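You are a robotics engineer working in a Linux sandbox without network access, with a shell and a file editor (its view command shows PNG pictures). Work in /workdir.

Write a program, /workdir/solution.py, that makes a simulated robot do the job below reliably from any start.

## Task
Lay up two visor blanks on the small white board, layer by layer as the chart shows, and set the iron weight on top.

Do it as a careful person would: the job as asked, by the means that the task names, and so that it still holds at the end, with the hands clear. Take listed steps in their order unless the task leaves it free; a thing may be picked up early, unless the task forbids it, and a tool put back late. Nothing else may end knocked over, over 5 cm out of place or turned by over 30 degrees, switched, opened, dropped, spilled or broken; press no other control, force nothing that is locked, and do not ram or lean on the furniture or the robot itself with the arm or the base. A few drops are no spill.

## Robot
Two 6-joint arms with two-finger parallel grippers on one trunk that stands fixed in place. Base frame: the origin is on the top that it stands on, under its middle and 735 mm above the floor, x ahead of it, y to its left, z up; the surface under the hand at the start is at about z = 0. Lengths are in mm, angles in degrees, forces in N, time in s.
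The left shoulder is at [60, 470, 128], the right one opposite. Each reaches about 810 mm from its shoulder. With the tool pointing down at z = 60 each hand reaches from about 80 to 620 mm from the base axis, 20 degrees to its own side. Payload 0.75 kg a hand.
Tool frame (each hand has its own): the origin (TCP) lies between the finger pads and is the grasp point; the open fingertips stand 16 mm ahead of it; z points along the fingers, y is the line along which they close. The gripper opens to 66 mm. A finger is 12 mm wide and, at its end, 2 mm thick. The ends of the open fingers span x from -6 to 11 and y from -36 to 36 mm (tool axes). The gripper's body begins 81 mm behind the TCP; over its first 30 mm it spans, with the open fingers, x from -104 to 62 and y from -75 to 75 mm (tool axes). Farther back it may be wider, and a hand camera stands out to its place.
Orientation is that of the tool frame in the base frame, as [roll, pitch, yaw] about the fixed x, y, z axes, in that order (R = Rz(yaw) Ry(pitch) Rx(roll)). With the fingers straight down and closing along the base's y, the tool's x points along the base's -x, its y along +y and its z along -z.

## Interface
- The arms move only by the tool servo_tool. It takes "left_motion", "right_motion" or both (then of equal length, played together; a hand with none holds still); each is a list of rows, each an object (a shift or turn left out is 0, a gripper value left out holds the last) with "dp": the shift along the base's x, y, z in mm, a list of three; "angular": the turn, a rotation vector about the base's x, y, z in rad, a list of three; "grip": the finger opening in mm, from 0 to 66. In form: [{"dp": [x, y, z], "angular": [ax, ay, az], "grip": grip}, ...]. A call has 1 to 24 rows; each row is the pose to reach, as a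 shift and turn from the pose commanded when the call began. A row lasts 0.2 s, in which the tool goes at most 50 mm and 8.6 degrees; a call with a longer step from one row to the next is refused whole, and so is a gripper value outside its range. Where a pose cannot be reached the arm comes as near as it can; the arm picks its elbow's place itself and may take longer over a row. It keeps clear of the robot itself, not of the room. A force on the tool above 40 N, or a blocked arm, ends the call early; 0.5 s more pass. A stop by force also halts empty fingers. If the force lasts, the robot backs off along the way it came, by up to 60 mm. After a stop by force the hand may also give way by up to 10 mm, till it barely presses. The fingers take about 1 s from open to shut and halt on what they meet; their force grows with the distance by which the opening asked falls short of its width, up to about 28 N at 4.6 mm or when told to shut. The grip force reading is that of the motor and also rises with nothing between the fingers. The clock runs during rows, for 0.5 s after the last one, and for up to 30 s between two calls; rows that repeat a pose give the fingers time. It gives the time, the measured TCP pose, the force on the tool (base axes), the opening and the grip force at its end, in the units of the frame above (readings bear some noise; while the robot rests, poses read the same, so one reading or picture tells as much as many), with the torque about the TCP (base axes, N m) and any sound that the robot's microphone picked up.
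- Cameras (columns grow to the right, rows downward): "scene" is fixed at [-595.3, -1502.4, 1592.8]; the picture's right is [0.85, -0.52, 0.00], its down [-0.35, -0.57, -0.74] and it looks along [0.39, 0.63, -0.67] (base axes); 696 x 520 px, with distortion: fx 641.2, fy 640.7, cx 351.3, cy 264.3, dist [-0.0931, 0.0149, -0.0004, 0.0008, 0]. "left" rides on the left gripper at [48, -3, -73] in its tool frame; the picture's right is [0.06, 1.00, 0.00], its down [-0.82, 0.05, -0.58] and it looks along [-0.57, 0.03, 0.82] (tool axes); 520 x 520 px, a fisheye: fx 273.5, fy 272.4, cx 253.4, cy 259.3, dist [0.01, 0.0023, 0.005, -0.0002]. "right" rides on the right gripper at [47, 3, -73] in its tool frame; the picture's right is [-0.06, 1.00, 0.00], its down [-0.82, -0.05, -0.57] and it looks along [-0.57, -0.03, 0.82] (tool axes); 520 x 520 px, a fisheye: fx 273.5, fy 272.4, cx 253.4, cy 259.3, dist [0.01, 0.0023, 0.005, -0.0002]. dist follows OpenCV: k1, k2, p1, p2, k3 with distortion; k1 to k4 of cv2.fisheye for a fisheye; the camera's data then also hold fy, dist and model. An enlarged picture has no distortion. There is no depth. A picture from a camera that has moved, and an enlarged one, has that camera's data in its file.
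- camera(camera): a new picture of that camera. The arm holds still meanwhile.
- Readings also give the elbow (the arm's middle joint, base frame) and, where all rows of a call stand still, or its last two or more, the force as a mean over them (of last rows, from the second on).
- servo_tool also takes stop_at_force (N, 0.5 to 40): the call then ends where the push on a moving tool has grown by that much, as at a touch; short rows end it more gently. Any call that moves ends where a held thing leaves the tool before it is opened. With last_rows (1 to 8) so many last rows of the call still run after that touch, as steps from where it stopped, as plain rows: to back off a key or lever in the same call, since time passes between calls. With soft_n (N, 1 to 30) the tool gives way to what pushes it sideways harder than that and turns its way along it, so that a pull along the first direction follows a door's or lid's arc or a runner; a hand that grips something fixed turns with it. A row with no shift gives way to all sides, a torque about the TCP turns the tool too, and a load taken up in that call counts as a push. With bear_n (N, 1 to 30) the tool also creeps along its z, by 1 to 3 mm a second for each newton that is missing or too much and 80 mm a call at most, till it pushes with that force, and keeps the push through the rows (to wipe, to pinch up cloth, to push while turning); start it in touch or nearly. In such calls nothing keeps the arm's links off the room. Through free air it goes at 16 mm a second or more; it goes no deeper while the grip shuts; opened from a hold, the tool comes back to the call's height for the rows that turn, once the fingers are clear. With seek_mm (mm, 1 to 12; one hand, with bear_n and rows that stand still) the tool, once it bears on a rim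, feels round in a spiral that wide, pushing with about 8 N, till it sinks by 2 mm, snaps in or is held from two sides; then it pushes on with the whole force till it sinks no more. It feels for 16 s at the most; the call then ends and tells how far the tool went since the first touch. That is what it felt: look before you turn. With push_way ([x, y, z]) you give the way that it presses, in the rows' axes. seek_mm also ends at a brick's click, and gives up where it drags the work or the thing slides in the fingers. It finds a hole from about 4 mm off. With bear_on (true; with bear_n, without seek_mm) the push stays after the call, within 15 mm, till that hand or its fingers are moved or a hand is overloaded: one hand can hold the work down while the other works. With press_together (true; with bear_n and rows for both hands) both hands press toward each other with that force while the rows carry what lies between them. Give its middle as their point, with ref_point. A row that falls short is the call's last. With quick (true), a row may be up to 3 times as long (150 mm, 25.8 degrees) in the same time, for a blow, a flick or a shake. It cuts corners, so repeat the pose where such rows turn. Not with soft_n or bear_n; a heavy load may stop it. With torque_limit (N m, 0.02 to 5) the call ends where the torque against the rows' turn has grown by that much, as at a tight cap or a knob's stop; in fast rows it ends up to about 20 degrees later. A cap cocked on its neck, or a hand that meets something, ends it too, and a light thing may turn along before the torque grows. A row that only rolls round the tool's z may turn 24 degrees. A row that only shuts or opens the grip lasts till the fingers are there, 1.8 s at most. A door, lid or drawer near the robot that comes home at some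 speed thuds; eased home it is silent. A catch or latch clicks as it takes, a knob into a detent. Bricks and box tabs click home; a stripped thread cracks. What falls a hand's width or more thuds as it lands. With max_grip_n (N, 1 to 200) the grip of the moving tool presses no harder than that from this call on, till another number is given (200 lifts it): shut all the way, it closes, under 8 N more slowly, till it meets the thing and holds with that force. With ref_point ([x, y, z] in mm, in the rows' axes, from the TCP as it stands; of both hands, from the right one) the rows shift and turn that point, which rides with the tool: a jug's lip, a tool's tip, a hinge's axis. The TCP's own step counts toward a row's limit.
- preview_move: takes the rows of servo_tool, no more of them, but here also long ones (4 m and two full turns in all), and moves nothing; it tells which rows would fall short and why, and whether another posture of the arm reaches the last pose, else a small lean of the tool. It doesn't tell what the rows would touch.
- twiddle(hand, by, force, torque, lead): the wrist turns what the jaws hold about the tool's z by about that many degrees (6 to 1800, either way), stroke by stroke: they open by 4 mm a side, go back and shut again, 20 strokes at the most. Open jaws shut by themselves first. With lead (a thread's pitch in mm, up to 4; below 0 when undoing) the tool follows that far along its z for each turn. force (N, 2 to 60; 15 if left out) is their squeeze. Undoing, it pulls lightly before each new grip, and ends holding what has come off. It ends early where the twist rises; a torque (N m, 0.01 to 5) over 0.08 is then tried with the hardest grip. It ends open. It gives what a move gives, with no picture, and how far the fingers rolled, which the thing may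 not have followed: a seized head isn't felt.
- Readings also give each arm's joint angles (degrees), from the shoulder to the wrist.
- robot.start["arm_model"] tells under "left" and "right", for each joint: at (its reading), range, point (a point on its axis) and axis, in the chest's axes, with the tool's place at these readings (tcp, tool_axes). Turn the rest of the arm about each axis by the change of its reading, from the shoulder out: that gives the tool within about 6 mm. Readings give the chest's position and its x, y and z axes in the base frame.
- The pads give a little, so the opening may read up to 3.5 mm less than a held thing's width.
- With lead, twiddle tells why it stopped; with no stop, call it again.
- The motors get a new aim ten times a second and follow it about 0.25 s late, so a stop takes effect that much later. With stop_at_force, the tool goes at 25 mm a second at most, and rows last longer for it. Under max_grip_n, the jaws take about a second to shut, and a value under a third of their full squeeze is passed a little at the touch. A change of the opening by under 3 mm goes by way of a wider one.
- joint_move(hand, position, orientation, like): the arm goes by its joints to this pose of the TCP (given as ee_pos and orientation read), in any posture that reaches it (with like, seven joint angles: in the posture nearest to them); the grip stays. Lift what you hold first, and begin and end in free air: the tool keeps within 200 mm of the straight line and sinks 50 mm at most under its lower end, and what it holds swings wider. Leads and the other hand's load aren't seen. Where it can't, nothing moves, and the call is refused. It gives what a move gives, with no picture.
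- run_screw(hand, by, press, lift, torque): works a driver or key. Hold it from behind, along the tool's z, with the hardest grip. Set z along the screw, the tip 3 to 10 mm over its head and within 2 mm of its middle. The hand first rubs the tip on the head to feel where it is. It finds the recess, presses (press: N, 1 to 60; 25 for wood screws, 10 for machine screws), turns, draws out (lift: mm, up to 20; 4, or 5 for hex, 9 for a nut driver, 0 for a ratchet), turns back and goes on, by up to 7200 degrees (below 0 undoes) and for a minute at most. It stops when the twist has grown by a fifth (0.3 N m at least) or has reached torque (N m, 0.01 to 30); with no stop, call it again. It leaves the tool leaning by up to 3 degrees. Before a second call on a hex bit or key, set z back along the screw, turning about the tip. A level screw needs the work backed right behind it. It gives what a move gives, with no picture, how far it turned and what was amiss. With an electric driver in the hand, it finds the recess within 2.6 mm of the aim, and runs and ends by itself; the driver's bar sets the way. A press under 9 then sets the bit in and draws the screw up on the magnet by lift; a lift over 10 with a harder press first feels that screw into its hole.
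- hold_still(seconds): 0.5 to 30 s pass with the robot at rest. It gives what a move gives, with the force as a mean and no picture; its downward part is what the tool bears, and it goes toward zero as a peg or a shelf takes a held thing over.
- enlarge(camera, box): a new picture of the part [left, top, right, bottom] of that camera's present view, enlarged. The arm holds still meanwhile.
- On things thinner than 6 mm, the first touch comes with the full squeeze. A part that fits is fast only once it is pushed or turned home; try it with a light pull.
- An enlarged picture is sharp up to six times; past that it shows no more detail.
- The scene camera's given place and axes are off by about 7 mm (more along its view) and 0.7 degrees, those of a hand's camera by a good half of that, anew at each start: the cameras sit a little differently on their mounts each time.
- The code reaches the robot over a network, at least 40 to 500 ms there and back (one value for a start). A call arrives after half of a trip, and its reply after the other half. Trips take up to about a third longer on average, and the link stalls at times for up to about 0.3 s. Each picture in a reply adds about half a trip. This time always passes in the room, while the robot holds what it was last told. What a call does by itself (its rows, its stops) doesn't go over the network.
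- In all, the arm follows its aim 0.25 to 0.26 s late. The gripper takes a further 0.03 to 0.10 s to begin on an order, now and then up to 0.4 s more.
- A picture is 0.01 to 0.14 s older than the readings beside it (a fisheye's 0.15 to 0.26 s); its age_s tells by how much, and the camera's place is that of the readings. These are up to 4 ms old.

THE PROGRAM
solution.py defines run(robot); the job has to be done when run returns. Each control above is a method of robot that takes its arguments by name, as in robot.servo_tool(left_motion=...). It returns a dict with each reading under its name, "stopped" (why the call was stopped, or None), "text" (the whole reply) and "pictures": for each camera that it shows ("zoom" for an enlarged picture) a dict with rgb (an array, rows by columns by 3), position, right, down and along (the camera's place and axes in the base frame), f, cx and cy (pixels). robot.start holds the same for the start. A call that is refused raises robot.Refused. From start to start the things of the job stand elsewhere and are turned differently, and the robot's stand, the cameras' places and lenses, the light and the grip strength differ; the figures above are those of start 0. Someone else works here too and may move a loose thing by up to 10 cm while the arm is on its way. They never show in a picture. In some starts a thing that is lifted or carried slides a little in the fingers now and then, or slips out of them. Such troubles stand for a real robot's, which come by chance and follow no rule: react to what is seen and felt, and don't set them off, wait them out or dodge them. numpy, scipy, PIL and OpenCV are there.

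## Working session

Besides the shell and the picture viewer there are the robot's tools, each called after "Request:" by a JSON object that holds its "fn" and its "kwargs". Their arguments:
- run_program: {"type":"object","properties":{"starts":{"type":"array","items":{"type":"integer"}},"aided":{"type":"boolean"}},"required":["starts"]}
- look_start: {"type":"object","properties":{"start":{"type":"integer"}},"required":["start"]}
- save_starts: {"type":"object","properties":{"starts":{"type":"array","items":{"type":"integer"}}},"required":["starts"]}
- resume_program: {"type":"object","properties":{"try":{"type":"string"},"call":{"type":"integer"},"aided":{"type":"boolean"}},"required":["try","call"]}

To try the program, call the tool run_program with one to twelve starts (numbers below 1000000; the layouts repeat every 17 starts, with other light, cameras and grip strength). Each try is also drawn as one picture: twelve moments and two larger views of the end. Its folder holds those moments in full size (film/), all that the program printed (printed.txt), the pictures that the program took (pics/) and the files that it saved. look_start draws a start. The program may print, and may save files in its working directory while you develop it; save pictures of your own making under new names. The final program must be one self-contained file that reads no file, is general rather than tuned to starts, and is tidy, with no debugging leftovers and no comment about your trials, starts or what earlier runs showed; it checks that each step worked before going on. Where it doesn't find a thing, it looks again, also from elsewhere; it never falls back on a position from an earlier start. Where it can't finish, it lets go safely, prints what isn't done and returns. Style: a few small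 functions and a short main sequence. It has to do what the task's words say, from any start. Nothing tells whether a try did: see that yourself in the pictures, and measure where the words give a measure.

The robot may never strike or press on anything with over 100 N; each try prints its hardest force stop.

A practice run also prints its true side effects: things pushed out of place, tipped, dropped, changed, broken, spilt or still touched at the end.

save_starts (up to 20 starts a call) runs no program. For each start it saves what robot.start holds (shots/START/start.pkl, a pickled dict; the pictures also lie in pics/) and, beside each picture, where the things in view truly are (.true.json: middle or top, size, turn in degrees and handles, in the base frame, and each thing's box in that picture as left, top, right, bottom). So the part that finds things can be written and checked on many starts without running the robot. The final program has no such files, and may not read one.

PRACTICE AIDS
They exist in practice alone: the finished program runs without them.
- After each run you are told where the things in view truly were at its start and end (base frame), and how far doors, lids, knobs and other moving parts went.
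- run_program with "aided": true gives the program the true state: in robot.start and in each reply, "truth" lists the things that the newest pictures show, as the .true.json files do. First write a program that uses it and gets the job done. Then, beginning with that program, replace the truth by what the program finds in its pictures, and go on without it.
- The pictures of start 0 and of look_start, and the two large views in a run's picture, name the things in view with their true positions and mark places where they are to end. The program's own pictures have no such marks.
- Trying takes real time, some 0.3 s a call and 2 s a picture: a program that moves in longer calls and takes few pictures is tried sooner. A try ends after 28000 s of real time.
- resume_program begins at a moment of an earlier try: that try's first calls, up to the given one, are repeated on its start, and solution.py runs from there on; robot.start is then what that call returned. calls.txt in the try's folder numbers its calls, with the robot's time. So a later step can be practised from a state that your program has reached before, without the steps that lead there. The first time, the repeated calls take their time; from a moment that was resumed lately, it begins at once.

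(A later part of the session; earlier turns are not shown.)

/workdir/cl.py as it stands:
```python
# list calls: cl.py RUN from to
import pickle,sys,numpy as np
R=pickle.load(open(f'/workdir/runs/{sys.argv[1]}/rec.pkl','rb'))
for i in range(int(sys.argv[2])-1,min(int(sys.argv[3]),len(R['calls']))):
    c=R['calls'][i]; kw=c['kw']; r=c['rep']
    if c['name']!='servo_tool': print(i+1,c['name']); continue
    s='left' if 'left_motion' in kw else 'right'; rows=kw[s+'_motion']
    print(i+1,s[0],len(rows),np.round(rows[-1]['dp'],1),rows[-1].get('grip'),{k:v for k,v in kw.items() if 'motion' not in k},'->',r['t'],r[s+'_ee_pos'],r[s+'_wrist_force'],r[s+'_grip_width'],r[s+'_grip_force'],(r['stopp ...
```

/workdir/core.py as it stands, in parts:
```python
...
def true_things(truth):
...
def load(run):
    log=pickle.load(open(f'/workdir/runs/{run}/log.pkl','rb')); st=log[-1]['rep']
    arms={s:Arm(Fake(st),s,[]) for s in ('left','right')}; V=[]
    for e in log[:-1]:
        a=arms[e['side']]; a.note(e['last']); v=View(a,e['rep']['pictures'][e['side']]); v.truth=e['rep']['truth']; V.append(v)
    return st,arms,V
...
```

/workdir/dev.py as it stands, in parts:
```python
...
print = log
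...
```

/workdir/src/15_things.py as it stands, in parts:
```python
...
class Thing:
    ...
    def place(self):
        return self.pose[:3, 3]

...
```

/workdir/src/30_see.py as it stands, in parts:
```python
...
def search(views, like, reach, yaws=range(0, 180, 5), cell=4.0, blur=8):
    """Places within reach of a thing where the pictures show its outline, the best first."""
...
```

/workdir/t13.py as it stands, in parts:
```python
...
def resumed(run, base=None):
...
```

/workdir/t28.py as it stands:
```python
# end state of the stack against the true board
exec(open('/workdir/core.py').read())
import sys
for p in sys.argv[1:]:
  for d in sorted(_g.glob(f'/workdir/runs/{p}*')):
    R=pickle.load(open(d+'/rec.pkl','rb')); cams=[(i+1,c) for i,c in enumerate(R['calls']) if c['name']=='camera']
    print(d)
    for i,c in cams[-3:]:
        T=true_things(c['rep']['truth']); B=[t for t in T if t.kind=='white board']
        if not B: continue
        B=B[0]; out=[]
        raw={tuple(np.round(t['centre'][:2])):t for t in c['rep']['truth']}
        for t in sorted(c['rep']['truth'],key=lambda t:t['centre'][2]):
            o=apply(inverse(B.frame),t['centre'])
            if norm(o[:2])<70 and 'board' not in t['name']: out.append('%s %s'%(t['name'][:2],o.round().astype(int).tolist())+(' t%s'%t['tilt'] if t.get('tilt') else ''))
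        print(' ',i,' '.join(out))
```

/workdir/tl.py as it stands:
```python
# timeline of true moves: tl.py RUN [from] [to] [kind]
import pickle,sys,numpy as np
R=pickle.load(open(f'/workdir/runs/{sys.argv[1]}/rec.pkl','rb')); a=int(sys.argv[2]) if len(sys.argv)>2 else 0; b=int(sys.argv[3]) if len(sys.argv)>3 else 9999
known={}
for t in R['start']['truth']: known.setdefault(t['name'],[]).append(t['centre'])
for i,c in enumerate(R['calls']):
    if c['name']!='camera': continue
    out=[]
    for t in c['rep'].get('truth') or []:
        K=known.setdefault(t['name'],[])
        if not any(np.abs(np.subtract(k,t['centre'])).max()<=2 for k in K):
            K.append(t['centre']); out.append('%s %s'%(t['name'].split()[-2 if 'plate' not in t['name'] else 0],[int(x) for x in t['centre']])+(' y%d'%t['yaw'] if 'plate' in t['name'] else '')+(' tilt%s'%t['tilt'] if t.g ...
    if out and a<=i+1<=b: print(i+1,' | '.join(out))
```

```bash
cd /workdir && python3 sm.py 032; python3 t28.py 032
```

```text
== 032_start1
survey 75 calls, worst xy 7.4
0: TL f.96 w1.7 a-4 (26/30) f.79 seen 5,-5/-2 true 5,-6,0/-2 t0;
1: TR f.83 w3.8 (37/37) f1.00 seen 0,0/0 true 0,0,-6/-2 t0;
2: TL f.92 w3.8 (37/37) f1.00 seen 0,0/0 true 1,-1,-6/-3 t0;
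3: TL f1.00 w1.7 a-4 (7/7) f1.00 seen 2,3/-3 true 3,1,0/-3 t1;
4: TR f.85 w5.0 (27/27) f.67 seen 2,2/0 true -3,-1,-4/-0 t0;
5: TL f1.00 w1.5 a-3 (5/5) f.95 seen -1,4/0 true 0,2,0/-1 t1;
6: TR f.94 w5.5 (3/7) f1.00 seen 0,0/0 true 2,3,-6/-6 t0;
7: TL f.94 w4.4 (30/30) f1.00 seen 0,0/0 true -2,-0,-6/-3 t0;
8: TL f.98 w1.9 a-8 (8/8) a-1 (9/9) f.95 seen -2,-4/1 true -2,-6,0/0 t2;
9: TR f.98 w13.0 (31/38) f.54 seen -9,-1/-0 true -10,-3,-11/-0 t0;
10: TR f.79 w21.8 (33/33) f.88 seen -5,-4/30 true -6,-9,-12/80 t0;
    DONE
    
== 032_start11
survey 76 calls, worst xy 14.0
0: TL f.94 w1.6 a-4 (25/25) f.93 seen 4,-0/-2 true 1,-4,0/-2 t0;
1: TR f.92 w4.7 (13/13) f1.00 seen 0,-0/0 true -9,-1,-6/-5 t0;
2: TL f.91 w4.4 (38/38) f1.00 seen 0,0/0 true -5,5,-6/-2 t0;
3: TL f.94 w1.8 a-3 (8/8) f1.00 seen 2,0/-2 true 1,-3,0/-2 t1;
4: TR f.84 w5.2 (22/23) f.79 seen -1,0/-0 true 0,-2,-5/-1 t0;
5: TL f1.00 w1.6 a-4 (4/4) f1.00 seen -1,2/-1 true -2,-2,1/-1 t1;
6: TR f.97 w4.7 (1/1) f1.00 seen 0,-0/0 true -5,2,-6/-2 t1;
7: TL f.92 w4.4 (6/10) f1.00 seen 0,0/0 true -1,2,-6/0 t1;
8: TL f.96 w1.8 a-1 (8/8) f.95 seen -4,6/-0 true -5,2,0/0 t1;
9: TR f.85 w13.3 (25/25) f.51 seen -0,2/-0 true -1,-2,-7/-1 t0;
10: TR f.71 !!330
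    Trying again: stopped in row 10 (right hand): the held thing left the tool; the commanded pose is now the measured one
     f.89 seen -368,-39/-38 true -369,-40,-60/-79 t0; TR f.79 w21.6 (24/24) f1.00 seen -2,4/30 true -0,1,-11/19 t0;
    DONE
    
== 032_start12
survey 73 calls, worst xy 5.4
0: TL f.98 w1.4 a-5 (8/24) f1.00 a-4 (15/23) f1.00 seen 1,-2/-2 true 3,1,0/-2 t0;
1: TR f.83 w4.1 (17/17) f1.00 seen 0,0/0 true 3,4,-6/1 t0;
2: TL f.83
    Trying again: the fibre pad was missed
     f.70 seen -178,82/1 true 3,70,-6/1 t0; TL f.94 w5.8 (21/21) f1.00 seen -0,0/0 true 1,-2,-6/4 t0;
3: TL f1.00 w1.7 a-4 (7/7) f.91 seen 1,2/-2 true 3,6,1/-2 t1;
4: TR f.84 w5.1 (24/24) f.85 seen 0,-1/-0 true 2,2,-4/-0 t0;
5: TL f.90 w2.0 a-6 (5/5) f.93 seen -2,-0/-7 true -1,3,0/-6 t0;
6: TR f.92 w5.4 (2/2) f1.00 seen 0,0/0 true 4,-0,-6/-8 t1;
7: TL f.92 w5.1 (22/22) f1.00 seen -0,0/0 true 2,-1,-6/1 t0;
8: TL f1.00 w1.7 a-4 (7/7) f1.00 seen 2,2/-5 true 5,5,1/-5 t0;
9: TR f.98 w13.3 (35/35) f.54 seen -2,-2/-0 true -1,2,-7/1 t0;
10: TR f.90 w21.8 (15/15) f1.00 seen -2,0/1 true -0,2,-9/-17 t0;
    DONE
    
== 032_start14
survey 74 calls, worst xy 10.5
0: TL f.88 w1.7 a1 (9/10) f.82 seen 2,0/2 true -4,-2,0/1 t0;
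1: TR f1.00 w4.8 (34/34) f1.00 seen -0,0/0 true -3,8,-6/-2 t0;
2: TL f.81 w4.6 (22/22) f1.00 seen -0,0/0 true -2,7,-6/-4 t0;
3: TL f.95 w1.9 a-2 (4/4) f.98 seen 0,-1/2 true -6,-2,1/0 t0;
4: TR f.85 !!165
    Trying again: stopped in row 8 (right hand): the held thing left the tool; the commanded pose is now the measured one
     f.81 seen -194,103/70 true -200,102,-38/70 t0; TR f.63
    Trying again: the blue plate was missed
     f.82 seen -153,145/70 true -158,144,-38/70 t0; TR f.83 w5.0 (28/29) f.77 seen 1,1/0 true -7,-2,-4/-0 t0;
5: TL f.96 w1.7 a2 (0/0) f.95 seen 0,4/0 true -5,3,0/-0 t0;
6: TR f.89 w5.8 (3/3) f1.00 seen -0,0/0 true 2,4,-6/0 t0;
7: TL f.75 w5.3 (25/26) f1.00 seen -0,0/0 true -3,5,-6/-2 t0;
8: PUSH f.91 seen 334,-208/-7 true -5,3,-16/-0 t0; TL f1.00 w1.9 a5 (0/0) f.98 seen -3,-2/1 true -8,-3,1/0 t1;
9: TR f.98 w13.1 (30/30) f.64 seen -3,-1/-0 true -8,-4,-7/-2 t0;
10: TR f.87 w21.7 (22/22) f.96 seen -1,-1/2 true -4,-6,-11/30 t0;
    DONE
    
== 032_start15
survey 76 calls, worst xy 11.0
0: TL f.96 w1.8 a3 (5/8) f1.00 seen 1,6/1 true 1,8,0/1 t0;
1: TR f.89 w3.9 (29/32) f1.00 seen 0,0/0 true -0,2,-6/2 t0;
2: TR f.97 w3.1 (32/34) f1.00 seen 0,0/0 true 2,1,-6/1 t0;
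3: TL f.88 w1.8 a-5 (5/5) f.80 seen 2,6/-3 true 1,9,0/-3 t1;
4: TR f.84 w5.2 (24/24) f.72 seen 1,2/0 true -1,4,-5/0 t0;
5: TL f1.00 w1.8 a3 (0/0) f.79 seen -3,-3/-0 true -3,2,0/-0 t1;
6: TL f.83 w5.2 (3/3) f1.00 seen 0,0/0 true 1,3,-6/-5 t1;
7: TL f.89 w3.9 (13/13) f1.00 seen 0,0/0 true 1,1,-6/0 t2;
8: PUSH f.86 seen 363,265/64 true -3,2,-16/-0 t1; TL f.95 w1.8 a2 (1/1) f1.00 seen -1,1/0 true -0,5,0/-0 t1;
9: TR f.86 w13.0 (32/39) f.62 seen -4,-0/-1 true -2,2,-8/0 t0;
10: TR f.88 w21.6 (36/36) f.92 seen -0,2/1 true 2,7,-11/-23 t0;
    DONE
    
== 032_start16
survey 76 calls, worst xy 15.0
0: TL f.93 w1.5 a-3 (14/25) f.98 seen 3,-1/-1 true 5,-6,0/-0 t0;
1: TR f.97 w5.5 (17/17) f1.00 seen 0,0/0 true -6,-1,-6/-6 t0;
2: TR f.89 w4.0 (16/17) f1.00 seen 0,0/0 true -4,-1,-6/1 t0;
3: TL f.98 w1.8 a-4 (8/9) f.91 seen -1,4/-1 true -1,-0,0/-1 t1;
4: TR f.88 w5.0 (25/25) f.78 seen -1,-1/-0 true -1,-8,-4/1 t0;
5: TL f.82 w1.8 a-4 (6/6) f.88 seen 2,3/-4 true 2,-2,0/-3 t1;
6: TL f.81 w3.8 (33/33) f1.00 seen 0,0/0 true -7,1,-6/-1 t1;
7: TL f.83 w4.2 (28/28) f1.00 seen 0,0/0 true -4,-1,-6/2 t2;
8: PUSH f.93 seen 371,-151/-2 true 5,-4,-16/-3 t1; TL f.90 w1.5 a-3 (8/8) f.98 seen 0,1/-3 true 1,-4,1/-3 t1;
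9: TR f.98 w13.2 (26/26) f.61 seen -4,0/-0 true -1,-4,-7/1 t0;
10: TR f.58 w16.8 !!335
    Trying again: stopped in row 24 (right hand): the held thing left the tool; the commanded pose is now the measured one
     f.62 seen -57,-180/-86 true -44,-186,-83/-32 t0; TL f.42
    Trying again: the iron weight has been moved
    
    Traceback (most recent call last):
    
    File "solution.py", line 1236, in run
    
    log("LAYER", index); lay(arms, board, LAYERS[index])
    
    ~~~^^^^^^^^^^^^^^^^^^^^^^^^^^^^
    
    File "solution.py", line 1097, in lay
    
    find(arm, thing, (0, 16, goal[2, 3]))
    
    ~~~~^^^^^^^^^^^^^^^^^^^^^^^^^^^^^^^^^
    
    File "solution.py", line 917, in find
    
    raise Trouble("the %s cannot be found" % thing.kind)
    
    <run_path>.Trouble: the iron weight cannot be found
    
    
    
== 032_start21
survey 71 calls, worst xy 6.0
0: TL f.91 w2.0 a51 (4/6) a2 (22/22) f.04 f.87 seen -40,40/90 true -39,38,0/90 t0; PUSH f.89 f.77 seen -41,30/-90 true -42,26,0/90 t0; PUSH f.87 f.89 seen -40,29/-90 true -40,28,0/-90 t0; PUSH f.86 f.96 seen -19,29/90 true -19,28,0/90 t0; PUSH f.89 f.95 seen -18,26/-87 true -18,23,0/-87 t0; PUSH f.43 f.89 f.96 seen -19,24/-86 true -19,23,0/-86 t0; PUSH f.86 f.96 seen -18,24/-86 true -19,22,0/-86 t0; PUSH f.89 f.86 seen -16,4/-83 true -17,2,0/-84 t0; PUSH f.89 f.80 seen -15,4/-84 true -17,2,0/-84 t0; PUSH f.89 f.93 seen -16,4/-83 true -16,2,0/-84 t0; PUSH f.86 f.95 seen -14,3/-83 true -16,2,0/-84 t0; PUSH f.89 f.84 seen -16,4/-83 true -16,2,0/-84 t0; PUSH f.89 f.38 f.89 seen -15,4/-84 true -16,2,0/-84 t0; PUSH f.89 f.84 seen -16,5/-83 true -16,2,0/-84 t0;
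    Traceback (most recent call last):
    
    File "solution.py", line 1236, in run
    
    log("LAYER", index); lay(arms, board, LAYERS[index])
    
    ~~~^^^^^^^^^^^^^^^^^^^^^^^^^^^^
    
    File "solution.py", line 1103, in lay
    
    raise Trouble("the %s does not come to lie right" % kind)
    
    <run_path>.Trouble: the sheath does not come to lie right
    
    
    
== 032_start22
survey 74 calls, worst xy 16.0
0: TL f.88 w1.9 a-2 (8/14) f.89 seen 3,1/1 true 5,4,0/-0 t0;
1: TR f.83 w3.2 (21/22) f1.00 seen -0,0/0 true 4,-1,-6/1 t0;
2: TR f.75 w4.8 (42/42) f1.00 seen -0,0/0 true 7,-0,-6/1 t0;
3: TL f.96 w1.9 a-5 (14/14) f1.00 seen 6,4/4 true 8,5,0/4 t0;
4: TR f.85 w5.0 (24/25) f.86 seen 3,0/-1 true 3,4,-4/1 t0;
5: TL f.82 w2.0 a0 (0/3) f.96 seen 4,-4/2 true 6,-2,0/2 t0;
6: TL f.89 w4.7 (27/31) f1.00 seen -0,0/0 true 2,-2,-6/-1 t1;
7: TL f.89 w4.4 (24/24) f1.00 seen -0,0/0 true 4,-2,-6/-0 t0;
8: PUSH f.82 seen 264,329/77 true 6,-2,-16/2 t0; TL f.98 w1.9 a0 (6/6) f1.00 seen -0,4/0 true 3,7,1/-0 t1;
9: TR f.67 w13.1 (36/37) f.81 seen -3,-1/-1 true 0,4,-7/1 t0;
10: TR f.54 w21.6 (25/25) f1.00 seen -5,-1/0 true -2,6,-9/39 t0;
    DONE
    
/workdir/runs/032_start1
  326 sh [-7, 4, 17] fi [32, -3, 23] fi [-36, -3, 24] sh [-5, -4, 31] sh [-3, -3, 38] bl [1, -1, 43] t1 fi [34, -4, 44] fi [-36, 0, 45] sh [-2, 5, 53] re [8, 1, 67] t3
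  333 sh [-7, 4, 17] fi [32, -3, 23] fi [-36, -3, 24] sh [-5, -4, 31] sh [-3, -3, 38] bl [1, -1, 43] t1 fi [34, -4, 44] fi [-36, 0, 45] sh [-2, 5, 53] re [8, 1, 67] t3 ir [5, -2, 88] t1
  339 sh [-7, 4, 17] fi [32, -3, 21] fi [-36, -3, 22] sh [-5, -3, 26] sh [-3, -2, 33] fi [34, -2, 36] fi [-35, 1, 38] bl [2, 1, 38] t4 sh [-1, 8, 41] re [10, 5, 55] t7 ir [4, 7, 75] t7
/workdir/runs/032_start11
  344 sh [-4, 0, 17] fi [-31, 0, 24] fi [33, 4, 24] sh [-3, -2, 32] sh [2, -2, 38] bl [-2, -1, 44] t1 fi [-33, -3, 45] fi [33, 1, 45] sh [3, -6, 54] re [-1, -1, 67] t1
  353 sh [-4, 0, 17] fi [-31, 0, 24] fi [33, 4, 24] sh [-3, -2, 32] sh [2, -2, 38] bl [-2, -1, 44] t1 fi [-33, -3, 45] fi [33, 1, 45] sh [3, -6, 54] re [-1, -1, 67] t1 ir [-2, -2, 89] t2
  360 sh [-4, 0, 17] fi [-31, 0, 21] fi [33, 4, 22] sh [-3, -2, 26] sh [2, -2, 32] fi [-33, -3, 37] fi [34, 0, 37] bl [-2, -1, 38] t3 sh [3, -7, 42] re [0, -3, 55] t4 ir [-1, -4, 75] t4
/workdir/runs/032_start12
  359 sh [-2, 2, 17] fi [-35, 3, 24] sh [-2, -2, 32] sh [2, 1, 38] bl [-1, 2, 44] fi [-34, 1, 45] fi [34, -2, 45] sh [-4, -1, 54] re [2, 2, 67] t1
  366 sh [-2, 2, 17] fi [-35, 3, 24] sh [-2, -2, 32] sh [2, 1, 38] bl [-1, 2, 44] fi [-34, 1, 45] fi [34, -2, 45] sh [-4, -1, 54] re [2, 2, 67] t1 ir [0, 1, 93] t1
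  371 sh [-2, 2, 17] fi [-35, 3, 21] sh [-2, -2, 26] sh [2, 1, 32] fi [-34, 1, 37] fi [34, -2, 37] bl [-1, 2, 38] sh [-4, -1, 42] re [2, 2, 55] t1 ir [1, 2, 75] t1
/workdir/runs/032_start14
  342 sh [-1, -2, 17] fi [-33, -2, 24] fi [34, 0, 24] sh [0, -1, 32] sh [-1, -6, 38] bl [1, -1, 44] fi [-34, -1, 45] fi [32, -5, 45] sh [2, 0, 54] re [2, 1, 67] t1
  349 sh [-1, -2, 17] fi [-33, -2, 24] fi [34, 0, 24] sh [0, -1, 32] sh [-1, -6, 38] bl [1, -1, 44] fi [-34, -1, 45] fi [32, -5, 45] sh [2, 0, 54] re [2, 1, 67] t1 ir [-2, 0, 95] t1
  354 sh [-1, -2, 17] fi [-33, -1, 21] fi [34, 0, 22] sh [0, -1, 26] sh [-1, -5, 32] fi [-33, 0, 37] fi [32, -4, 37] bl [0, 0, 38] t2 sh [1, 2, 42] re [1, 3, 55] t4 ir [-2, 3, 75] t4
/workdir/runs/032_start15
  308 sh [2, 6, 17] fi [-35, -3, 24] fi [33, 1, 24] sh [1, 8, 31] sh [-2, 0, 38] bl [-1, 3, 44] t1 fi [32, -1, 45] fi [-35, 0, 45] sh [0, 4, 54] re [-2, 1, 67] t1
  315 sh [2, 6, 17] fi [-35, -3, 24] fi [33, 1, 24] sh [1, 8, 31] sh [-2, 0, 38] bl [-1, 3, 44] t1 fi [32, -1, 45] fi [-35, 0, 45] sh [0, 4, 54] re [-2, 1, 67] t1 ir [1, 2, 95] t1
  320 sh [2, 6, 17] fi [-34, -2, 22] fi [33, 1, 22] sh [1, 8, 26] sh [-3, 1, 32] fi [33, 0, 37] fi [-35, 0, 37] bl [0, 4, 38] t2 sh [-1, 5, 42] re [-1, 4, 55] t5 ir [2, 6, 75] t5
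/workdir/runs/032_start16
  395 sh [-3, 0, 17] fi [32, 1, 24] fi [-34, 0, 24] sh [1, -3, 33] sh [-5, 3, 39] bl [1, 6, 44] t7 fi [-35, 6, 46] fi [31, 10, 46] sh [0, 12, 61]
  397 sh [-3, 0, 17] fi [32, 1, 24] fi [-34, 0, 24] sh [1, -3, 33] sh [-5, 3, 39] bl [1, 6, 44] t7 fi [-35, 6, 46] fi [31, 10, 46] sh [0, 12, 61]
  399 sh [-3, 0, 17] fi [32, 1, 24] fi [-34, 0, 24] sh [1, -3, 33] sh [-5, 3, 39] bl [1, 6, 44] t7 fi [-35, 6, 46] fi [31, 10, 46] sh [0, 12, 61]
/workdir/runs/032_start21
  257 sh [18, -11, 17]
  265 sh [18, -11, 17]
  268 sh [18, -11, 17]
/workdir/runs/032_start22
  326 sh [-2, -2, 17] fi [-30, -2, 24] fi [34, 1, 24] sh [-4, -1, 32] sh [-3, 5, 38] bl [1, -1, 44] fi [-32, -1, 45] fi [35, 1, 45] sh [1, -3, 54] re [4, -1, 67] t1
  336 sh [-2, -2, 17] fi [-30, -2, 24] fi [34, 1, 24] sh [-4, -1, 32] sh [-3, 5, 38] bl [1, -1, 44] fi [-32, -1, 45] fi [35, 1, 45] sh [1, -3, 54] re [4, -1, 67] t1 ir [3, -3, 95] t1
  341 sh [-2, -2, 17] fi [34, 1, 21] fi [-30, -2, 22] sh [-3, -1, 26] sh [-2, 5, 32] fi [-31, -2, 37] fi [35, 1, 37] bl [1, -1, 38] t1 sh [2, -5, 42] re [5, -1, 55] t2 ir [5, -3, 75] t2
```

```bash
cd /workdir && head -30 runs/032_start21/dev.txt | cut -c1-260; python3 tl.py 032_start21 70 100 | cut -c1-250; python3 cl.py 032_start21 71 95 | cut -c1-220; ls runs/032_start21/pics | sed -n 28,45p
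```

```text
71 white  [-0.1  2.3  0. ] 0.3 | sheath [-0.4  0.9  0.6] 0.1 | sheath [0.2 1.3 0.3] 0.0 | sheath [-0.9  1.3  0.3] 0.3 | sheath [-0.1  2.7  0.1] -0.1 | blue p [1.  2.4 0. ] 0.5 | red pl [2.1 3.  0. ] 0.5 | fibre  [-0.5  4.   0. ] -5.0 | fibre  [0. 2. 0.] -5.0 |
LAYER 0
TAKE sheath left [256.  346.5   5.8] (0, 41, 2) -90 0 45
   fit 74 sheath 0.91 moved [-0.3  1.8] 0.2 err sheath [-1.6  1.   0.2] 0.2
   under 81 tip [286.2 346.4  11.3] w 22.4 [10.0, -2.6, -3.9] 0.0 
   shut 84 tip [285.4 346.   24.4] w 2.0 [-3.5, 1.1, -1.2] 24.8 
   up 85 tip [257.5 345.3 116.7] w 2.0 [-0.1, 1.0, -6.8] 25.2 
   turn 88 51 0.76
   still 88 white board 4 6
   turn 92 2 0.75
   still 92 white board 22 22
   set 94 tip [247.9 223.9  34.4] w 1.9 [8.3, -4.1, -4.3] 24.3 
   fit 99 sheath 0.04 moved [2.2 1.2] 27.6 err sheath [ 40.5 -38.4  -0. ] -62.2
   fit 105 sheath 0.87 moved [-39.7  40.1] 90.0 err sheath [-0.4  1.7 -0. ] 0.1
   SEEN [-39.7  40.1  -0. ] 90.0 TRUE off goal [-39.3  38.4   0. ] yaw 89.8 tilt 0.0
PUSH left [207.4 223.5  16. ] 66.0 [ -1.2 -40.    0. ]
   behind 109 tip [249.3 285.7  15.3] w 66.0 [0.1, -1.0, 4.8] 0.0 
   pushed 110 tip [247.3 250.5  19. ] w 66.0 [5.6, -7.7, -2.6] 0.2 
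   fit 113 white board 0.89 moved [  5.  -19.5] 2.9 err white  [ 0.3  1.7 -0. ] 0.2
   fit 116 sheath 0.77 moved [ 8.1 -2.1] 3.1 err sheath [ 1.   3.2 -0. ] 0.6
   SEEN [-41.2  29.7  -0. ] -89.8 TRUE off goal [-42.3  26.5   0. ] yaw 89.6 tilt 0.0
PUSH left [208.5 191.5  16. ] 66.0 [41.2  0.9  0. ]
   behind 121 tip [126.1 160.3  15.2] w 66.0 [0.3, -2.1, 4.2] 0.0 
   pushed 122 tip [164.5 161.9  19.3] w 66.0 [3.0, -7.9, -2.9] 0.1 
   fit 125 white board 0.87 moved [19.5 -0.5] -0.1 err white  [-0.2  1.6 -0. ] 0.1
   fit 128 sheath 0.89 moved [-0.8 20.5] 0.2 err sheath [ 0.3  1.5 -0. ] -0.0
   SEEN [-40.   29.2  -0. ] -89.5 TRUE off goal [-40.3  27.7   0. ] yaw -89.5 tilt 0.0
PUSH left [229.3 191.   16. ] 66.0 [40.   0.8  0. ]
   behind 136 tip [145.6 159.4  16.5] w 66.0 [0.5, -1.2, -5.6] 0.0 
   pushed 137 tip [185.9 161.9  19.2] w 66.0 [4.6, -8.9, -4.2] 0.1 
88 sheath [221, 193, 25]
92 sheath [210, 224, 25]
99 sheath [207, 221, 17]
71 l 14 [-171.3   72.4  213. ] None {} -> 193.2 [284.8, 469.8, 319.7] [6.2, -0.5, 5.7] 66.0 0.1 
72 l 20 [  22.7 -127.4 -234.1] 66.0 {} -> 206.7 [303.3, 344.4, 89.4] [1.8, -0.8, 3.0] 66.0 0.0 
73 l 5 [  0.5  -2.9 -41.6] None {} -> 208.7 [304.1, 339.9, 47.7] [2.1, -0.3, 3.6] 66.0 0.1 
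74 camera
75 l 8 [ 19.3   2.8 -26.8] 22.0 {} -> 211.8 [317.8, 342.9, 20.0] [-10.1, 3.0, 5.5] 21.9 0.1 
76 l 1 [-3.1 -1.4 -0.4] None {} -> 213.2 [317.8, 342.9, 20.1] [-5.6, 3.2, 4.6] 22.1 0.1 
77 l 1 [-4.  -0.6 -1.7] None {} -> 214.4 [317.8, 342.9, 20.0] [8.6, 1.7, 10.0] 22.1 0.0 
78 l 1 [-1.4 -0.7 -0.8] None {} -> 215.6 [317.9, 342.9, 19.9] [11.5, 2.1, 13.4] 21.8 0.1 
79 l 1 [-0.6 -0.8  7.2] None {} -> 216.7 [314.8, 342.2, 20.5] [4.9, -1.1, 0.0] 22.4 0.1 
80 l 4 [-12.7  -1.1   3.8] None {} -> 218.4 [299.9, 341.1, 20.1] [10.0, -2.2, -3.8] 22.4 0.1 
81 l 1 [-0.4  2.5  1.4] None {} -> 219.6 [298.4, 342.1, 21.3] [10.0, -2.6, -3.9] 22.4 0.0 
82 l 3 [-1.  -0.1  6. ] None {} -> 221.1 [296.8, 342.3, 25.0] [6.1, -1.2, -5.5] 22.4 0.1 
83 l 8 [ 3.8 -1.2  8.9] 0.0 {} -> 223.6 [297.2, 341.7, 33.6] [0.2, -0.8, -4.8] 2.0 24.7 
84 l 4 [-2.6  0.9 -5.9] 0.0 {'max_grip_n': 200} -> 225.3 [297.2, 341.9, 34.1] [-3.5, 1.1, -1.2] 2.0 24.8 
85 l 15 [-28.2  -0.7  98.9] None {} -> 229.3 [269.8, 341.2, 127.0] [-0.1, 1.0, -6.8] 2.0 25.2 
86 l 24 [ -23.  -140.8    3.2] None {} -> 235.4 [249.9, 199.7, 133.7] [8.9, -3.4, -0.7] 1.9 24.7 
87 l 16 [   2.    36.2 -100.8] None {} -> 239.5 [250.1, 234.3, 43.1] [0.9, -0.6, 4.6] 1.9 24.8 
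88 camera
89 l 17 [ -0.2 -39.8 116.2] None {} -> 244.8 [248.7, 197.5, 144.5] [1.1, -1.6, -6.8] 1.9 24.6 
90 l 14 [-33.5   1.1   5.3] None {} -> 248.6 [215.8, 198.6, 159.4] [-7.4, 4.7, -2.4] 1.9 24.0 
91 l 21 [  41.4   30.7 -120.2] None {} -> 253.7 [258.6, 226.9, 42.1] [1.6, -1.2, 4.5] 1.9 24.3 
92 camera
93 l 1 [ 2.3 -0.7 10.6] None {} -> 255.7 [258.5, 227.4, 42.3] [8.0, -5.1, -3.7] 1.9 24.3 
94 l 1 [ 0.2 -0.1  1.7] None {} -> 256.9 [258.6, 227.4, 44.3] [8.3, -4.1, -4.3] 1.9 24.3 
95 l 5 [-6.  -4.4  3.3] 16.0 {} -> 258.9 [253.7, 224.6, 47.6] [9.7, -4.3, -5.1] 15.6 0.1 
033_right.png
035_right.json
035_right.png
038_right.json
038_right.png
040_right.json
040_right.png
043_right.json
043_right.png
045_right.json
045_right.png
048_right.json
048_right.png
050_right.json
050_right.png
056_right.json
056_right.png
059_right.json
```

```bash
cd /workdir && cat mont.py | head -30; ls runs/032_start21/pics | grep png | tail -50 | head -20; python3 - <<'E'
import pickle,numpy as np
R=pickle.load(open('runs/032_start21/rec.pkl','rb'))
for i in (87,91,98):
    for t in R['calls'][i]['rep']['truth']:
        if 'sheath' in t['name'] and t['centre'][2]>10: print(i+1,t['centre'],t['own_corners'])
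    print(R['calls'][i]['rep'].get('left_ee_pos'))
E
```

```text
import sys, cv2, numpy as np, glob, os
def mont(files, out, cols=3, size=520):
    ims=[]
    for f in files:
        i=cv2.imread(f); s=size/max(i.shape[:2]); i=cv2.resize(i,None,fx=s,fy=s,interpolation=cv2.INTER_AREA)
        c=np.zeros((size,size,3),np.uint8); c[:i.shape[0],:i.shape[1]]=i[:size,:size]
        cv2.putText(c,os.path.basename(f)[:-4],(5,size-8),0,0.55,(0,255,255),1); ims.append(c)
    while len(ims)%cols: ims.append(np.zeros_like(ims[0]))
    cv2.imwrite(out,np.vstack([np.hstack(ims[r:r+cols]) for r in range(0,len(ims),cols)]))
if __name__=='__main__':
    cols=int(os.environ.get('C',3)); size=int(os.environ.get('S',520))
    mont(sys.argv[1:],'/workdir/view/m.png',cols,size)
056_right.png
059_right.png
061_right.png
065_right.png
070_left.png
075_left.png
077_left.png
080_left.png
083_left.png
086_left.png
089_left.png
095_left.png
111_left.png
116_left.png
124_left.png
126_left.png
128_left.png
130_left.png
140_left.png
143_left.png
88 [221.0, 193.0, 25.0] [[306.0, 188.0, 21.0], [202.0, 268.0, 59.0], [136.0, 204.0, 24.0], [243.0, 111.0, 17.0]]
None
92 [210.0, 224.0, 25.0] [[260.0, 156.0, 20.0], [254.0, 287.0, 59.0], [162.0, 296.0, 25.0], [161.0, 155.0, 17.0]]
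None
99 [207.0, 221.0, 17.0] [[255.0, 151.0, 17.0], [259.0, 290.0, 17.0], [161.0, 294.0, 17.0], [156.0, 152.0, 17.0]]
None
```

```bash
cd /workdir && ls runs/032_start21/pics/*.png | sed -n 30,40p; P=runs/032_start21/pics; python3 mont.py $(ls $P/*.png | sed -n 32,37p)
```

```text
runs/032_start21/pics/083_left.png
runs/032_start21/pics/086_left.png
runs/032_start21/pics/089_left.png
runs/032_start21/pics/095_left.png
runs/032_start21/pics/111_left.png
runs/032_start21/pics/116_left.png
runs/032_start21/pics/124_left.png
runs/032_start21/pics/126_left.png
runs/032_start21/pics/128_left.png
runs/032_start21/pics/130_left.png
runs/032_start21/pics/140_left.png
```

View /workdir/view/m.png

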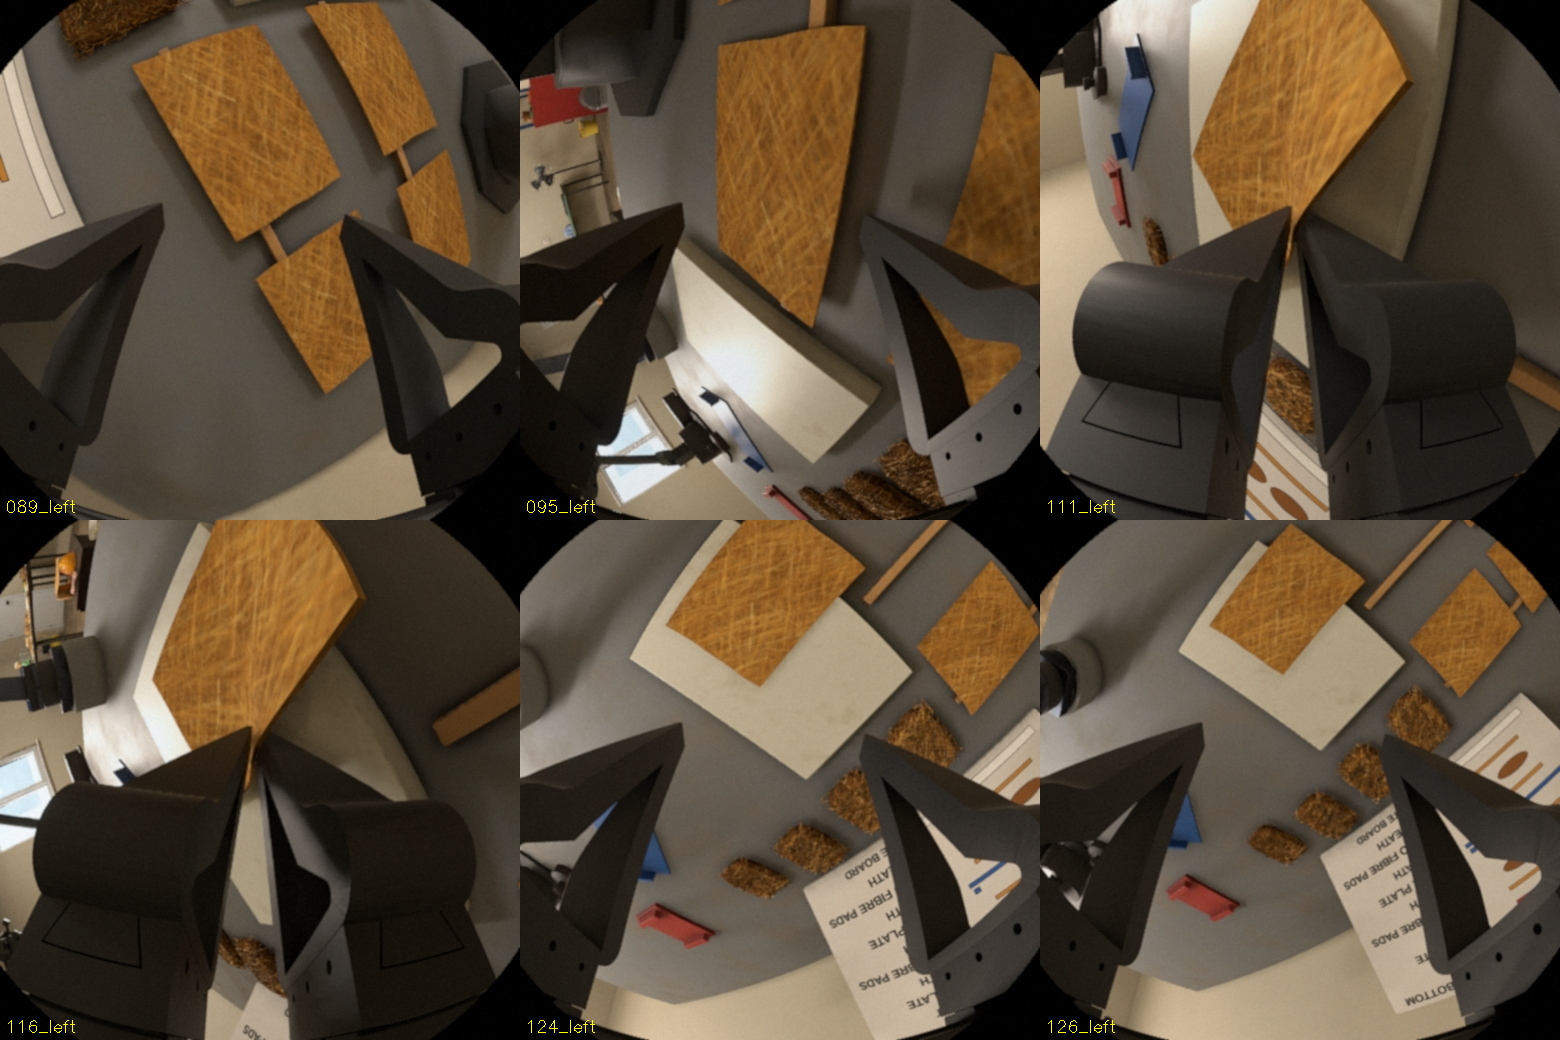

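```bash
cd /workdir; grep -n -A22 "LAYER 10" runs/032_start16/dev.txt | cut -c1-220; python3 cl.py 032_start16 326 336 | cut -c1-200; cat replay.py; cat t13.py
```

```text
111:LAYER 10
112-TAKE iron weight right [ 218. -416.    0.] (0, 0, 25.0) 0 180 10
113-   fit 330 iron weight 0.58 moved [-7.4 -5.5] -0.6 err iron w [-1.4  9.5 -0. ] 18.4
114-   down 331 tip [ 210.3 -420.9   24.9] w 56.0 [-0.1, 1.0, 5.4] 0.1 
115-   shut 333 tip [ 211.6 -421.6   25.1] w 20.0 [0.0, -1.4, -0.2] 32.2 
116-   up 334 tip [ 210.7 -422.3  104.3] w 16.8 [1.8, 0.8, -11.8] 32.0 
117-   !! call 335 stopped in row 24 (right hand): the held thing left the tool; the commanded pose is now the measured one t: 787.9
118-Trying again: stopped in row 24 (right hand): the held thing left the tool; the commanded pose is now the measured one
119-   fit 346 iron weight 0.62 moved [165.   -4.4] 9.7 err iron w [ -5.1 -12.9  26.8] -53.9
120-   SEEN [ -56.9 -179.9  -56.2] -86.3 TRUE off goal [ -44.5 -186.2  -83. ] yaw -32.4 tilt 0.0
121-TAKE iron weight left [462.9  -6.9   3.8] (0, 0, 28.0) 0 0 -40
122-   fit 352 iron weight 0.42 moved [-11.   -1.9] -0.4 err iron w [-13. -16.  34.] -54.5
123-Trying again: the iron weight has been moved
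124-Traceback (most recent call last):
125-  File "solution.py", line 1236, in run
126-    log("LAYER", index); lay(arms, board, LAYERS[index])
127-                         ~~~^^^^^^^^^^^^^^^^^^^^^^^^^^^^
128-  File "solution.py", line 1097, in lay
129-    find(arm, thing, (0, 16, goal[2, 3]))
130-    ~~~~^^^^^^^^^^^^^^^^^^^^^^^^^^^^^^^^^
131-  File "solution.py", line 917, in find
132-    raise Trouble("the %s cannot be found" % thing.kind)
133-<run_path>.Trouble: the iron weight cannot be found
326 camera
327 r 23 [  16.5 -494.6   79.8] None {} -> 768.7 [290.6, -465.2, 322.9] [5.8, 0.1, 6.6] 66.0 0.1 
328 r 9 [ -54.7   56.1 -207. ] 66.0 {} -> 771.4 [232.5, -411.2, 124.6] [0.1, -1.2, 4.8] 66.0 0.0 
329 r 6 [ -0.9  -0.1 -56.4] None {} -> 773.3 [232.1, -411.3, 65.9] [0.6, 0.8, 4.9] 66.0 0.0 
330 camera
331 r 7 [ -6.   -5.9 -25.6] 56.0 {} -> 776.5 [226.1, -415.9, 40.1] [-0.1, 1.0, 5.4] 56.0 0.1 
332 r 4 [4.  0.9 5. ] 0.0 {'max_grip_n': 200} -> 778.0 [226.6, -416.6, 40.0] [1.1, -0.2, -0.6] 20.0 32.5 
333 r 4 [0. 0. 0.] 0.0 {'max_grip_n': 200} -> 779.5 [226.7, -416.5, 40.1] [0.0, -1.4, -0.2] 20.0 32.2 
334 r 10 [-1.  -0.2 85.8] None {} -> 782.3 [225.7, -417.1, 119.6] [1.8, 0.8, -11.8] 16.8 32.0 
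335 r 24 [ 56.6 443.6  37.7] None {} -> 787.9 [299.9, 5.4, 154.2] [8.3, 14.8, 2.8] 0.0 22.2 stopped in row 24 (right hand): the held
336 r 4 [0. 0. 0.] 0.0 {} -> 789.4 [299.7, 4.5, 153.8] [8.2, 14.6, 2.9] 0.0 22.7 
# replay.py RUN from to : build a program that repeats these calls with a picture after each
import pickle,sys
R=pickle.load(open(f'/workdir/runs/{sys.argv[1]}/rec.pkl','rb')); C=[(i+1,c['name'],c['kw']) for i,c in enumerate(R['calls']) if int(sys.argv[2])<=i+1<=int(sys.argv[3])]
open('/workdir/solution.py','w').write('C=%r\n'%C+'''
def run(robot):
    f=open('dev.txt','w')
    for n,name,kw in C:
        if name!='servo_tool': continue
        side='left' if 'left_motion' in kw else 'right'
        r=robot.servo_tool(**kw); T=robot.camera(camera=side)['truth']; B=[t for t in T if 'board' in t['name']]
        print(n,r[side+'_ee_pos'],' '.join('%s%s'%(t['name'][:2],[int(x) for x in t['centre']])+('t%d'%t['tilt'] if t.get('tilt') else '') for t in sorted(T,key=lambda t:t['centre'][2]) if t['centre'][2]>15 and 'chart' not in t['name'] and 'iron' not in t['name']).replace(', ',','),file=f,flush=True)
''')
print('resume at',int(sys.argv[2])-1)
exec(open('/workdir/core.py').read())
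import sys
def resumed(run, base=None):
    R=rec(run); st=(R.get('states') or [pickle.load(open(f'/workdir/runs/{base}/rec.pkl','rb'))['state']])[0]; arms,room=thaw(Fake(R['start']),st); V={}
    for i,c in enumerate(R['calls']):
        if c['name']=='camera':
            a=arms[c['kw']['camera']=='right']; p=c['rep']['pictures'][a.side]; p['rgb']=cv2.imread(p['file'])[:,:,::-1]
            v=View(a,p); v.truth=c['rep'].get('truth'); V[i+1]=v
        elif 'left_joint angles' in c['rep']:
            for a in arms: a.note(c['rep'])
    return arms,room,V
if __name__=='__main__':   # run, then call:kind[:cue]
    arms,room,V=resumed(sys.argv[1]); ims=[]
    for a in sys.argv[2:]:
        n,k,*cue=a.split(':'); v=V[int(n)]; im=v.lens['rgb'][:,:,::-1].copy()
        if cue: im=cv2.cvtColor(np.nan_to_num(128+100*v.cue(cue[0])).clip(0,255).astype(np.uint8),cv2.COLOR_GRAY2BGR)
        if k:
            T=[t for t in true_things(v.truth) if t.kind.startswith(k)]
            t=min(T,key=lambda t:norm(t.place-v.tool[:3,3])-3*t.place[2]); f,sh,seen=trace([v],t); print(n,t.kind,t.place,f.place-t.place,f.yaw-t.yaw,sh)
            im=overlay(v,[t],im=im)
            for p in seen[0][1][1]: cv2.circle(im,tuple(p.round().astype(int)),1,(0,0,255),-1)
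        cv2.putText(im,n,(5,510),0,.7,(0,255,255),2); ims.append(im)
    grid(ims,min(4,len(ims)),480)
```

```bash
cd /workdir && grep -h -B1 -A3 "TAKE iron" runs/03[02]*/dev.txt | grep -E "fit|shut|TAKE" | cut -c1-150
```

```text
TAKE iron weight right [ 222. -356.    0.] (0, 0, 25.0) 0 0 10
   fit 359 iron weight 0.83 moved [-5.2 -5.9] 4.3 err iron w [ 0.8  5.1 -0. ] -44.7
   shut 362 tip [ 216.6 -361.6   23.9] w 21.8 [2.1, 2.7, -2.7] 33.3 
TAKE iron weight right [ 210. -356.    0.] (0, 0, 25.0) 0 180 10
   fit 318 iron weight 0.67 moved [-0.2 -1.4] -0.9 err iron w [-6.2 -0.4 -0. ] 32.1
   shut 321 tip [ 209.7 -358.2   24.4] w 21.8 [0.7, -1.4, 0.4] 25.1 
TAKE iron weight right [ 142. -340.    0.] (0, 0, 28.0) 0 180 40
   fit 337 iron weight 0.67 moved [-4.1 -1.7] 0.0 err iron w [1.9 2.3 0. ] -1.0
   shut 340 tip [ 138.1 -341.1   28.4] w 23.0 [-0.6, -1.1, 0.1] 33.1 
TAKE iron weight right [ 310. -356.    0.] (0, 0, 24.0) 0 0 0
   fit 388 iron weight 0.89 moved [-1.6 -5.4] -2.7 err iron w [-3.6 -0.4  0. ] -5.7
   shut 391 tip [ 308.6 -361.5   23.9] w 21.6 [2.0, -1.0, 0.3] 30.7 
TAKE iron weight right [ 258. -508.    0.] (0, 0, 24.0) 0 0 0
   fit 335 iron weight 0.92 moved [-1.5 -2.3] -0.8 err iron w [-2.5 -2.3 -0. ] 69.2
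   shut 338 tip [ 255.7 -509.5   23.4] w 21.7 [2.6, 0.5, -0.9] 32.7 
TAKE iron weight right [ 218. -360.    0.] (0, 0, 25.0) 0 180 10
   fit 326 iron weight 0.79 moved [-5.1 -3.8] 0.5 err iron w [-3.1  3.2  0. ] -48.5
   shut 329 tip [ 213.1 -364.5   24.8] w 21.8 [-0.3, 1.5, -0.5] 32.8 
TAKE iron weight right [ 210. -308.    0.] (0, 0, 24.0) 0 0 0
   fit 326 iron weight 0.71 moved [-15.1 -13. ] 17.2 err iron w [-2.1  1.   0. ] 32.2
   shut 329 tip [ 195.5 -321.    24.2] w 21.6 [3.6, 3.3, -1.8] 32.0 
TAKE iron weight right [ 198.3 -330.3   -0. ] (0, 0, 24.0) 0 180 0
   fit 344 iron weight 0.79 moved [-0.5 -0.1] 0.0 err iron w [-1.1  1.2 -0. ] 40.6
   shut 349 tip [ 198.2 -330.5   24.4] w 21.6 [2.2, 1.1, 0.4] 31.6 
TAKE iron weight right [ 318. -348.    0.] (0, 0, 25.0) 0 0 10
   fit 359 iron weight 0.90 moved [-2.8 -3.7] 2.0 err iron w [ 0.2  0.3 -0. ] 18.0
   shut 362 tip [ 316.  -351.6   24.5] w 21.8 [1.5, 3.2, 0.0] 33.1 
TAKE iron weight right [ 198. -336.    0.] (0, 0, 25.0) 0 0 10
   fit 342 iron weight 0.87 moved [ 1.4 -1.4] -5.9 err iron w [3.4 5.6 0. ] -30.9
   shut 345 tip [ 200.2 -337.4   24.8] w 21.7 [-0.7, 0.3, -0.5] 33.3 
TAKE iron weight right [ 162. -328.    0.] (0, 0, 24.0) 0 0 0
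   fit 308 iron weight 0.88 moved [ -8.4 -14.8] 0.4 err iron w [ 0.6 -3.8 -0. ] -6.6
   shut 311 tip [ 154.1 -342.4   24.2] w 21.6 [-0.7, 0.6, -1.5] 33.1 
TAKE iron weight right [ 218. -416.    0.] (0, 0, 25.0) 0 180 10
   fit 330 iron weight 0.58 moved [-7.4 -5.5] -0.6 err iron w [-1.4  9.5 -0. ] 18.4
   shut 333 tip [ 211.6 -421.6   25.1] w 20.0 [0.0, -1.4, -0.2] 32.2 
TAKE iron weight left [462.9  -6.9   3.8] (0, 0, 28.0) 0 0 -40
   fit 352 iron weight 0.42 moved [-11.   -1.9] -0.4 err iron w [-13. -16.  34.] -54.5
TAKE iron weight right [ 150. -320.    0.] (0, 0, 24.0) 0 0 0
   fit 326 iron weight 0.54 moved [ -7.9 -17.8] -5.1 err iron w [-0.9 -1.8 -0. ] 81.9
   shut 332 tip [ 141.2 -339.1   24. ] w 21.6 [2.8, 1.1, 0.2] 33.1 
```

```bash
cd /workdir && cat core.py | head -60; cat > t38.py <<'E'
exec(open('/workdir/t13.py').read().split("if __name__")[0])
import re,glob
out=[]
for d in sorted(glob.glob('/workdir/runs/02[68]*')+glob.glob('/workdir/runs/03[02]*')):
    run=d.split('/')[-1]; L=open(d+'/dev.txt').read().split('\n'); calls=[]
    for a,b in zip(L,L[1:]):
        if a.startswith('TAKE iron') and 'fit' in b: calls.append((int(b.split()[1]),[float(x) for x in re.search(r'\[(.*?)\]',a).group(1).split()]))
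    if not calls: continue
    try: arms,room,V=resumed(run)
    except Exception as e: print(run,e); continue
    for n,p in calls:
        v=V[n]; T=[t for t in true_things(v.truth) if t.kind=='iron weight']
        if T and abs(T[0].place[2])<2:
            out.append(dict(run=run,n=n,arm={k:x for k,x in v.arm.__dict__.items() if k not in('robot','room','other')},lens=v.lens,reading=v.reading,width=v.width,true=T[0].pose,prior=p))
pickle.dump(out,open('wnear.pkl','wb')); print(len(out))
E
python3 t38.py
```

```text
import glob as _g
for _f in sorted(_g.glob('/workdir/src/*.py')): exec(compile(open(_f).read(), _f, 'exec'))
import pickle, json
np.set_printoptions(precision=2, suppress=True, linewidth=200)
class Fake:
    def __init__(s, st): s.start = st
def start(s):
    st=pickle.load(open(f'/workdir/shots/{s}/start.pkl','rb'))
    st['truth']=json.load(open(f'/workdir/shots/{s}/pics/000_scene.true.json'))['things']
    return st
def overlay(view, things, sc=1, im=None, col=(0,255,0)):
    if im is None: im=cv2.resize(view.lens['rgb'][:,:,::-1],None,fx=sc,fy=sc,interpolation=cv2.INTER_CUBIC)
    for t in things:
        for p in view.project(apply(t.pose,t.outline(12)[0])): cv2.circle(im,tuple(np.round(((p+.5)*sc-.5)*16).astype(int)),14,col,-1,cv2.LINE_AA,4)
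    return im
def grid(ims, cols, size=None, out='/workdir/view/m.png'):
    if size: ims=[cv2.resize(i,(size,int(size*i.shape[0]/i.shape[1])),interpolation=cv2.INTER_AREA) for i in ims]
    ims=list(ims)+[ims[0]*0]*(-len(ims)%cols)
    cv2.imwrite(out,np.vstack([np.hstack(ims[r:r+cols]) for r in range(0,len(ims),cols)]))
NAMES={'white board':'small white board','sheath':'sheath piece','fibre pad':'fibre pad','blue plate':'blue parting plate','red plate':'red press plate','iron weight':'iron weight','chart':'layer chart'}
def overlay(view, things, sc=1, im=None, col=(0,255,0)):
    if im is None: im=cv2.resize(view.lens['rgb'][:,:,::-1],None,fx=sc,fy=sc,interpolation=cv2.INTER_CUBIC)
    for t in things:
        for p in view.project(apply(t.pose,t.outline(view.pose[:3,3])[0])): cv2.circle(im,tuple(np.round(((p+.5)*sc-.5)*16).astype(int)),14,col,-1,cv2.LINE_AA,4)
    return im
def true_things(truth):
    out=[]
    for t in truth:
        k={v:k for k,v in NAMES.items()}.get(t['name'])
        if k is None: continue
        if k in('sheath','fibre pad'):
            C=np.array(t.get('own_corners',t['corners'])); c=C.mean(0)
            a=(C[1]-C[0]+C[2]-C[3])/2; b=(C[2]-C[1]+C[3]-C[0])/2
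            if norm(a)<norm(b): a,b=b,a
            a/=norm(a); n=np.cross(a,b); n*=np.sign(n[2])/norm(n)
            P=shift(*(c-n*(1 if k=='sheath' else 3))); P[:3,:3]=np.c_[a,np.cross(n,a),n]
        elif k=='chart': P=shift(*t['centre'][:2])@turn('z',t['yaw'])@shift(0,-96)@turn('x',63.2)
        else: P=shift(*t['centre'][:2],t['foot_top_z'][0])@turn('z',t['yaw'])
        out.append(Thing(k,P))
    return out
def load(run):
    log=pickle.load(open(f'/workdir/runs/{run}/log.pkl','rb')); st=log[-1]['rep']
    arms={s:Arm(Fake(st),s,[]) for s in ('left','right')}; V=[]
    for e in log[:-1]:
        a=arms[e['side']]; a.note(e['last']); v=View(a,e['rep']['pictures'][e['side']]); v.truth=e['rep']['truth']; V.append(v)
    return st,arms,V
exec(open('/workdir/dev.py').read().replace('np.set_printoptions','#'))
import builtins; log=print=builtins.print
def rec(run):
    R=pickle.load(open(f'/workdir/runs/{run}/rec.pkl','rb'))
    files=sorted(_g.glob(f'/workdir/runs/{run}/pics/*.png'),key=lambda f:int(f.split('/')[-1].split('_')[0])); n=sum(len(c['rep']['pictures']) for c in R['calls']); it=iter(files[len(files)-n:])
    for c in R['calls']:
        for k,p in c['rep']['pictures'].items(): p['file']=next(it)
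    return R
def views_of(R):
    arms,room=setup(Fake(R['start'])); V=[]
    for i,c in enumerate(R['calls']):
        if c['name']=='camera' and c['kw']['camera']!='scene':
            a=arms[c['kw']['camera']=='right']; p=c['rep']['pictures'][a.side]; p['rgb']=cv2.imread(p['file'])[:,:,::-1]
            v=View(a,p); v.call=i+1; v.truth=c['rep'].get('truth'); V.append(v)
23
```

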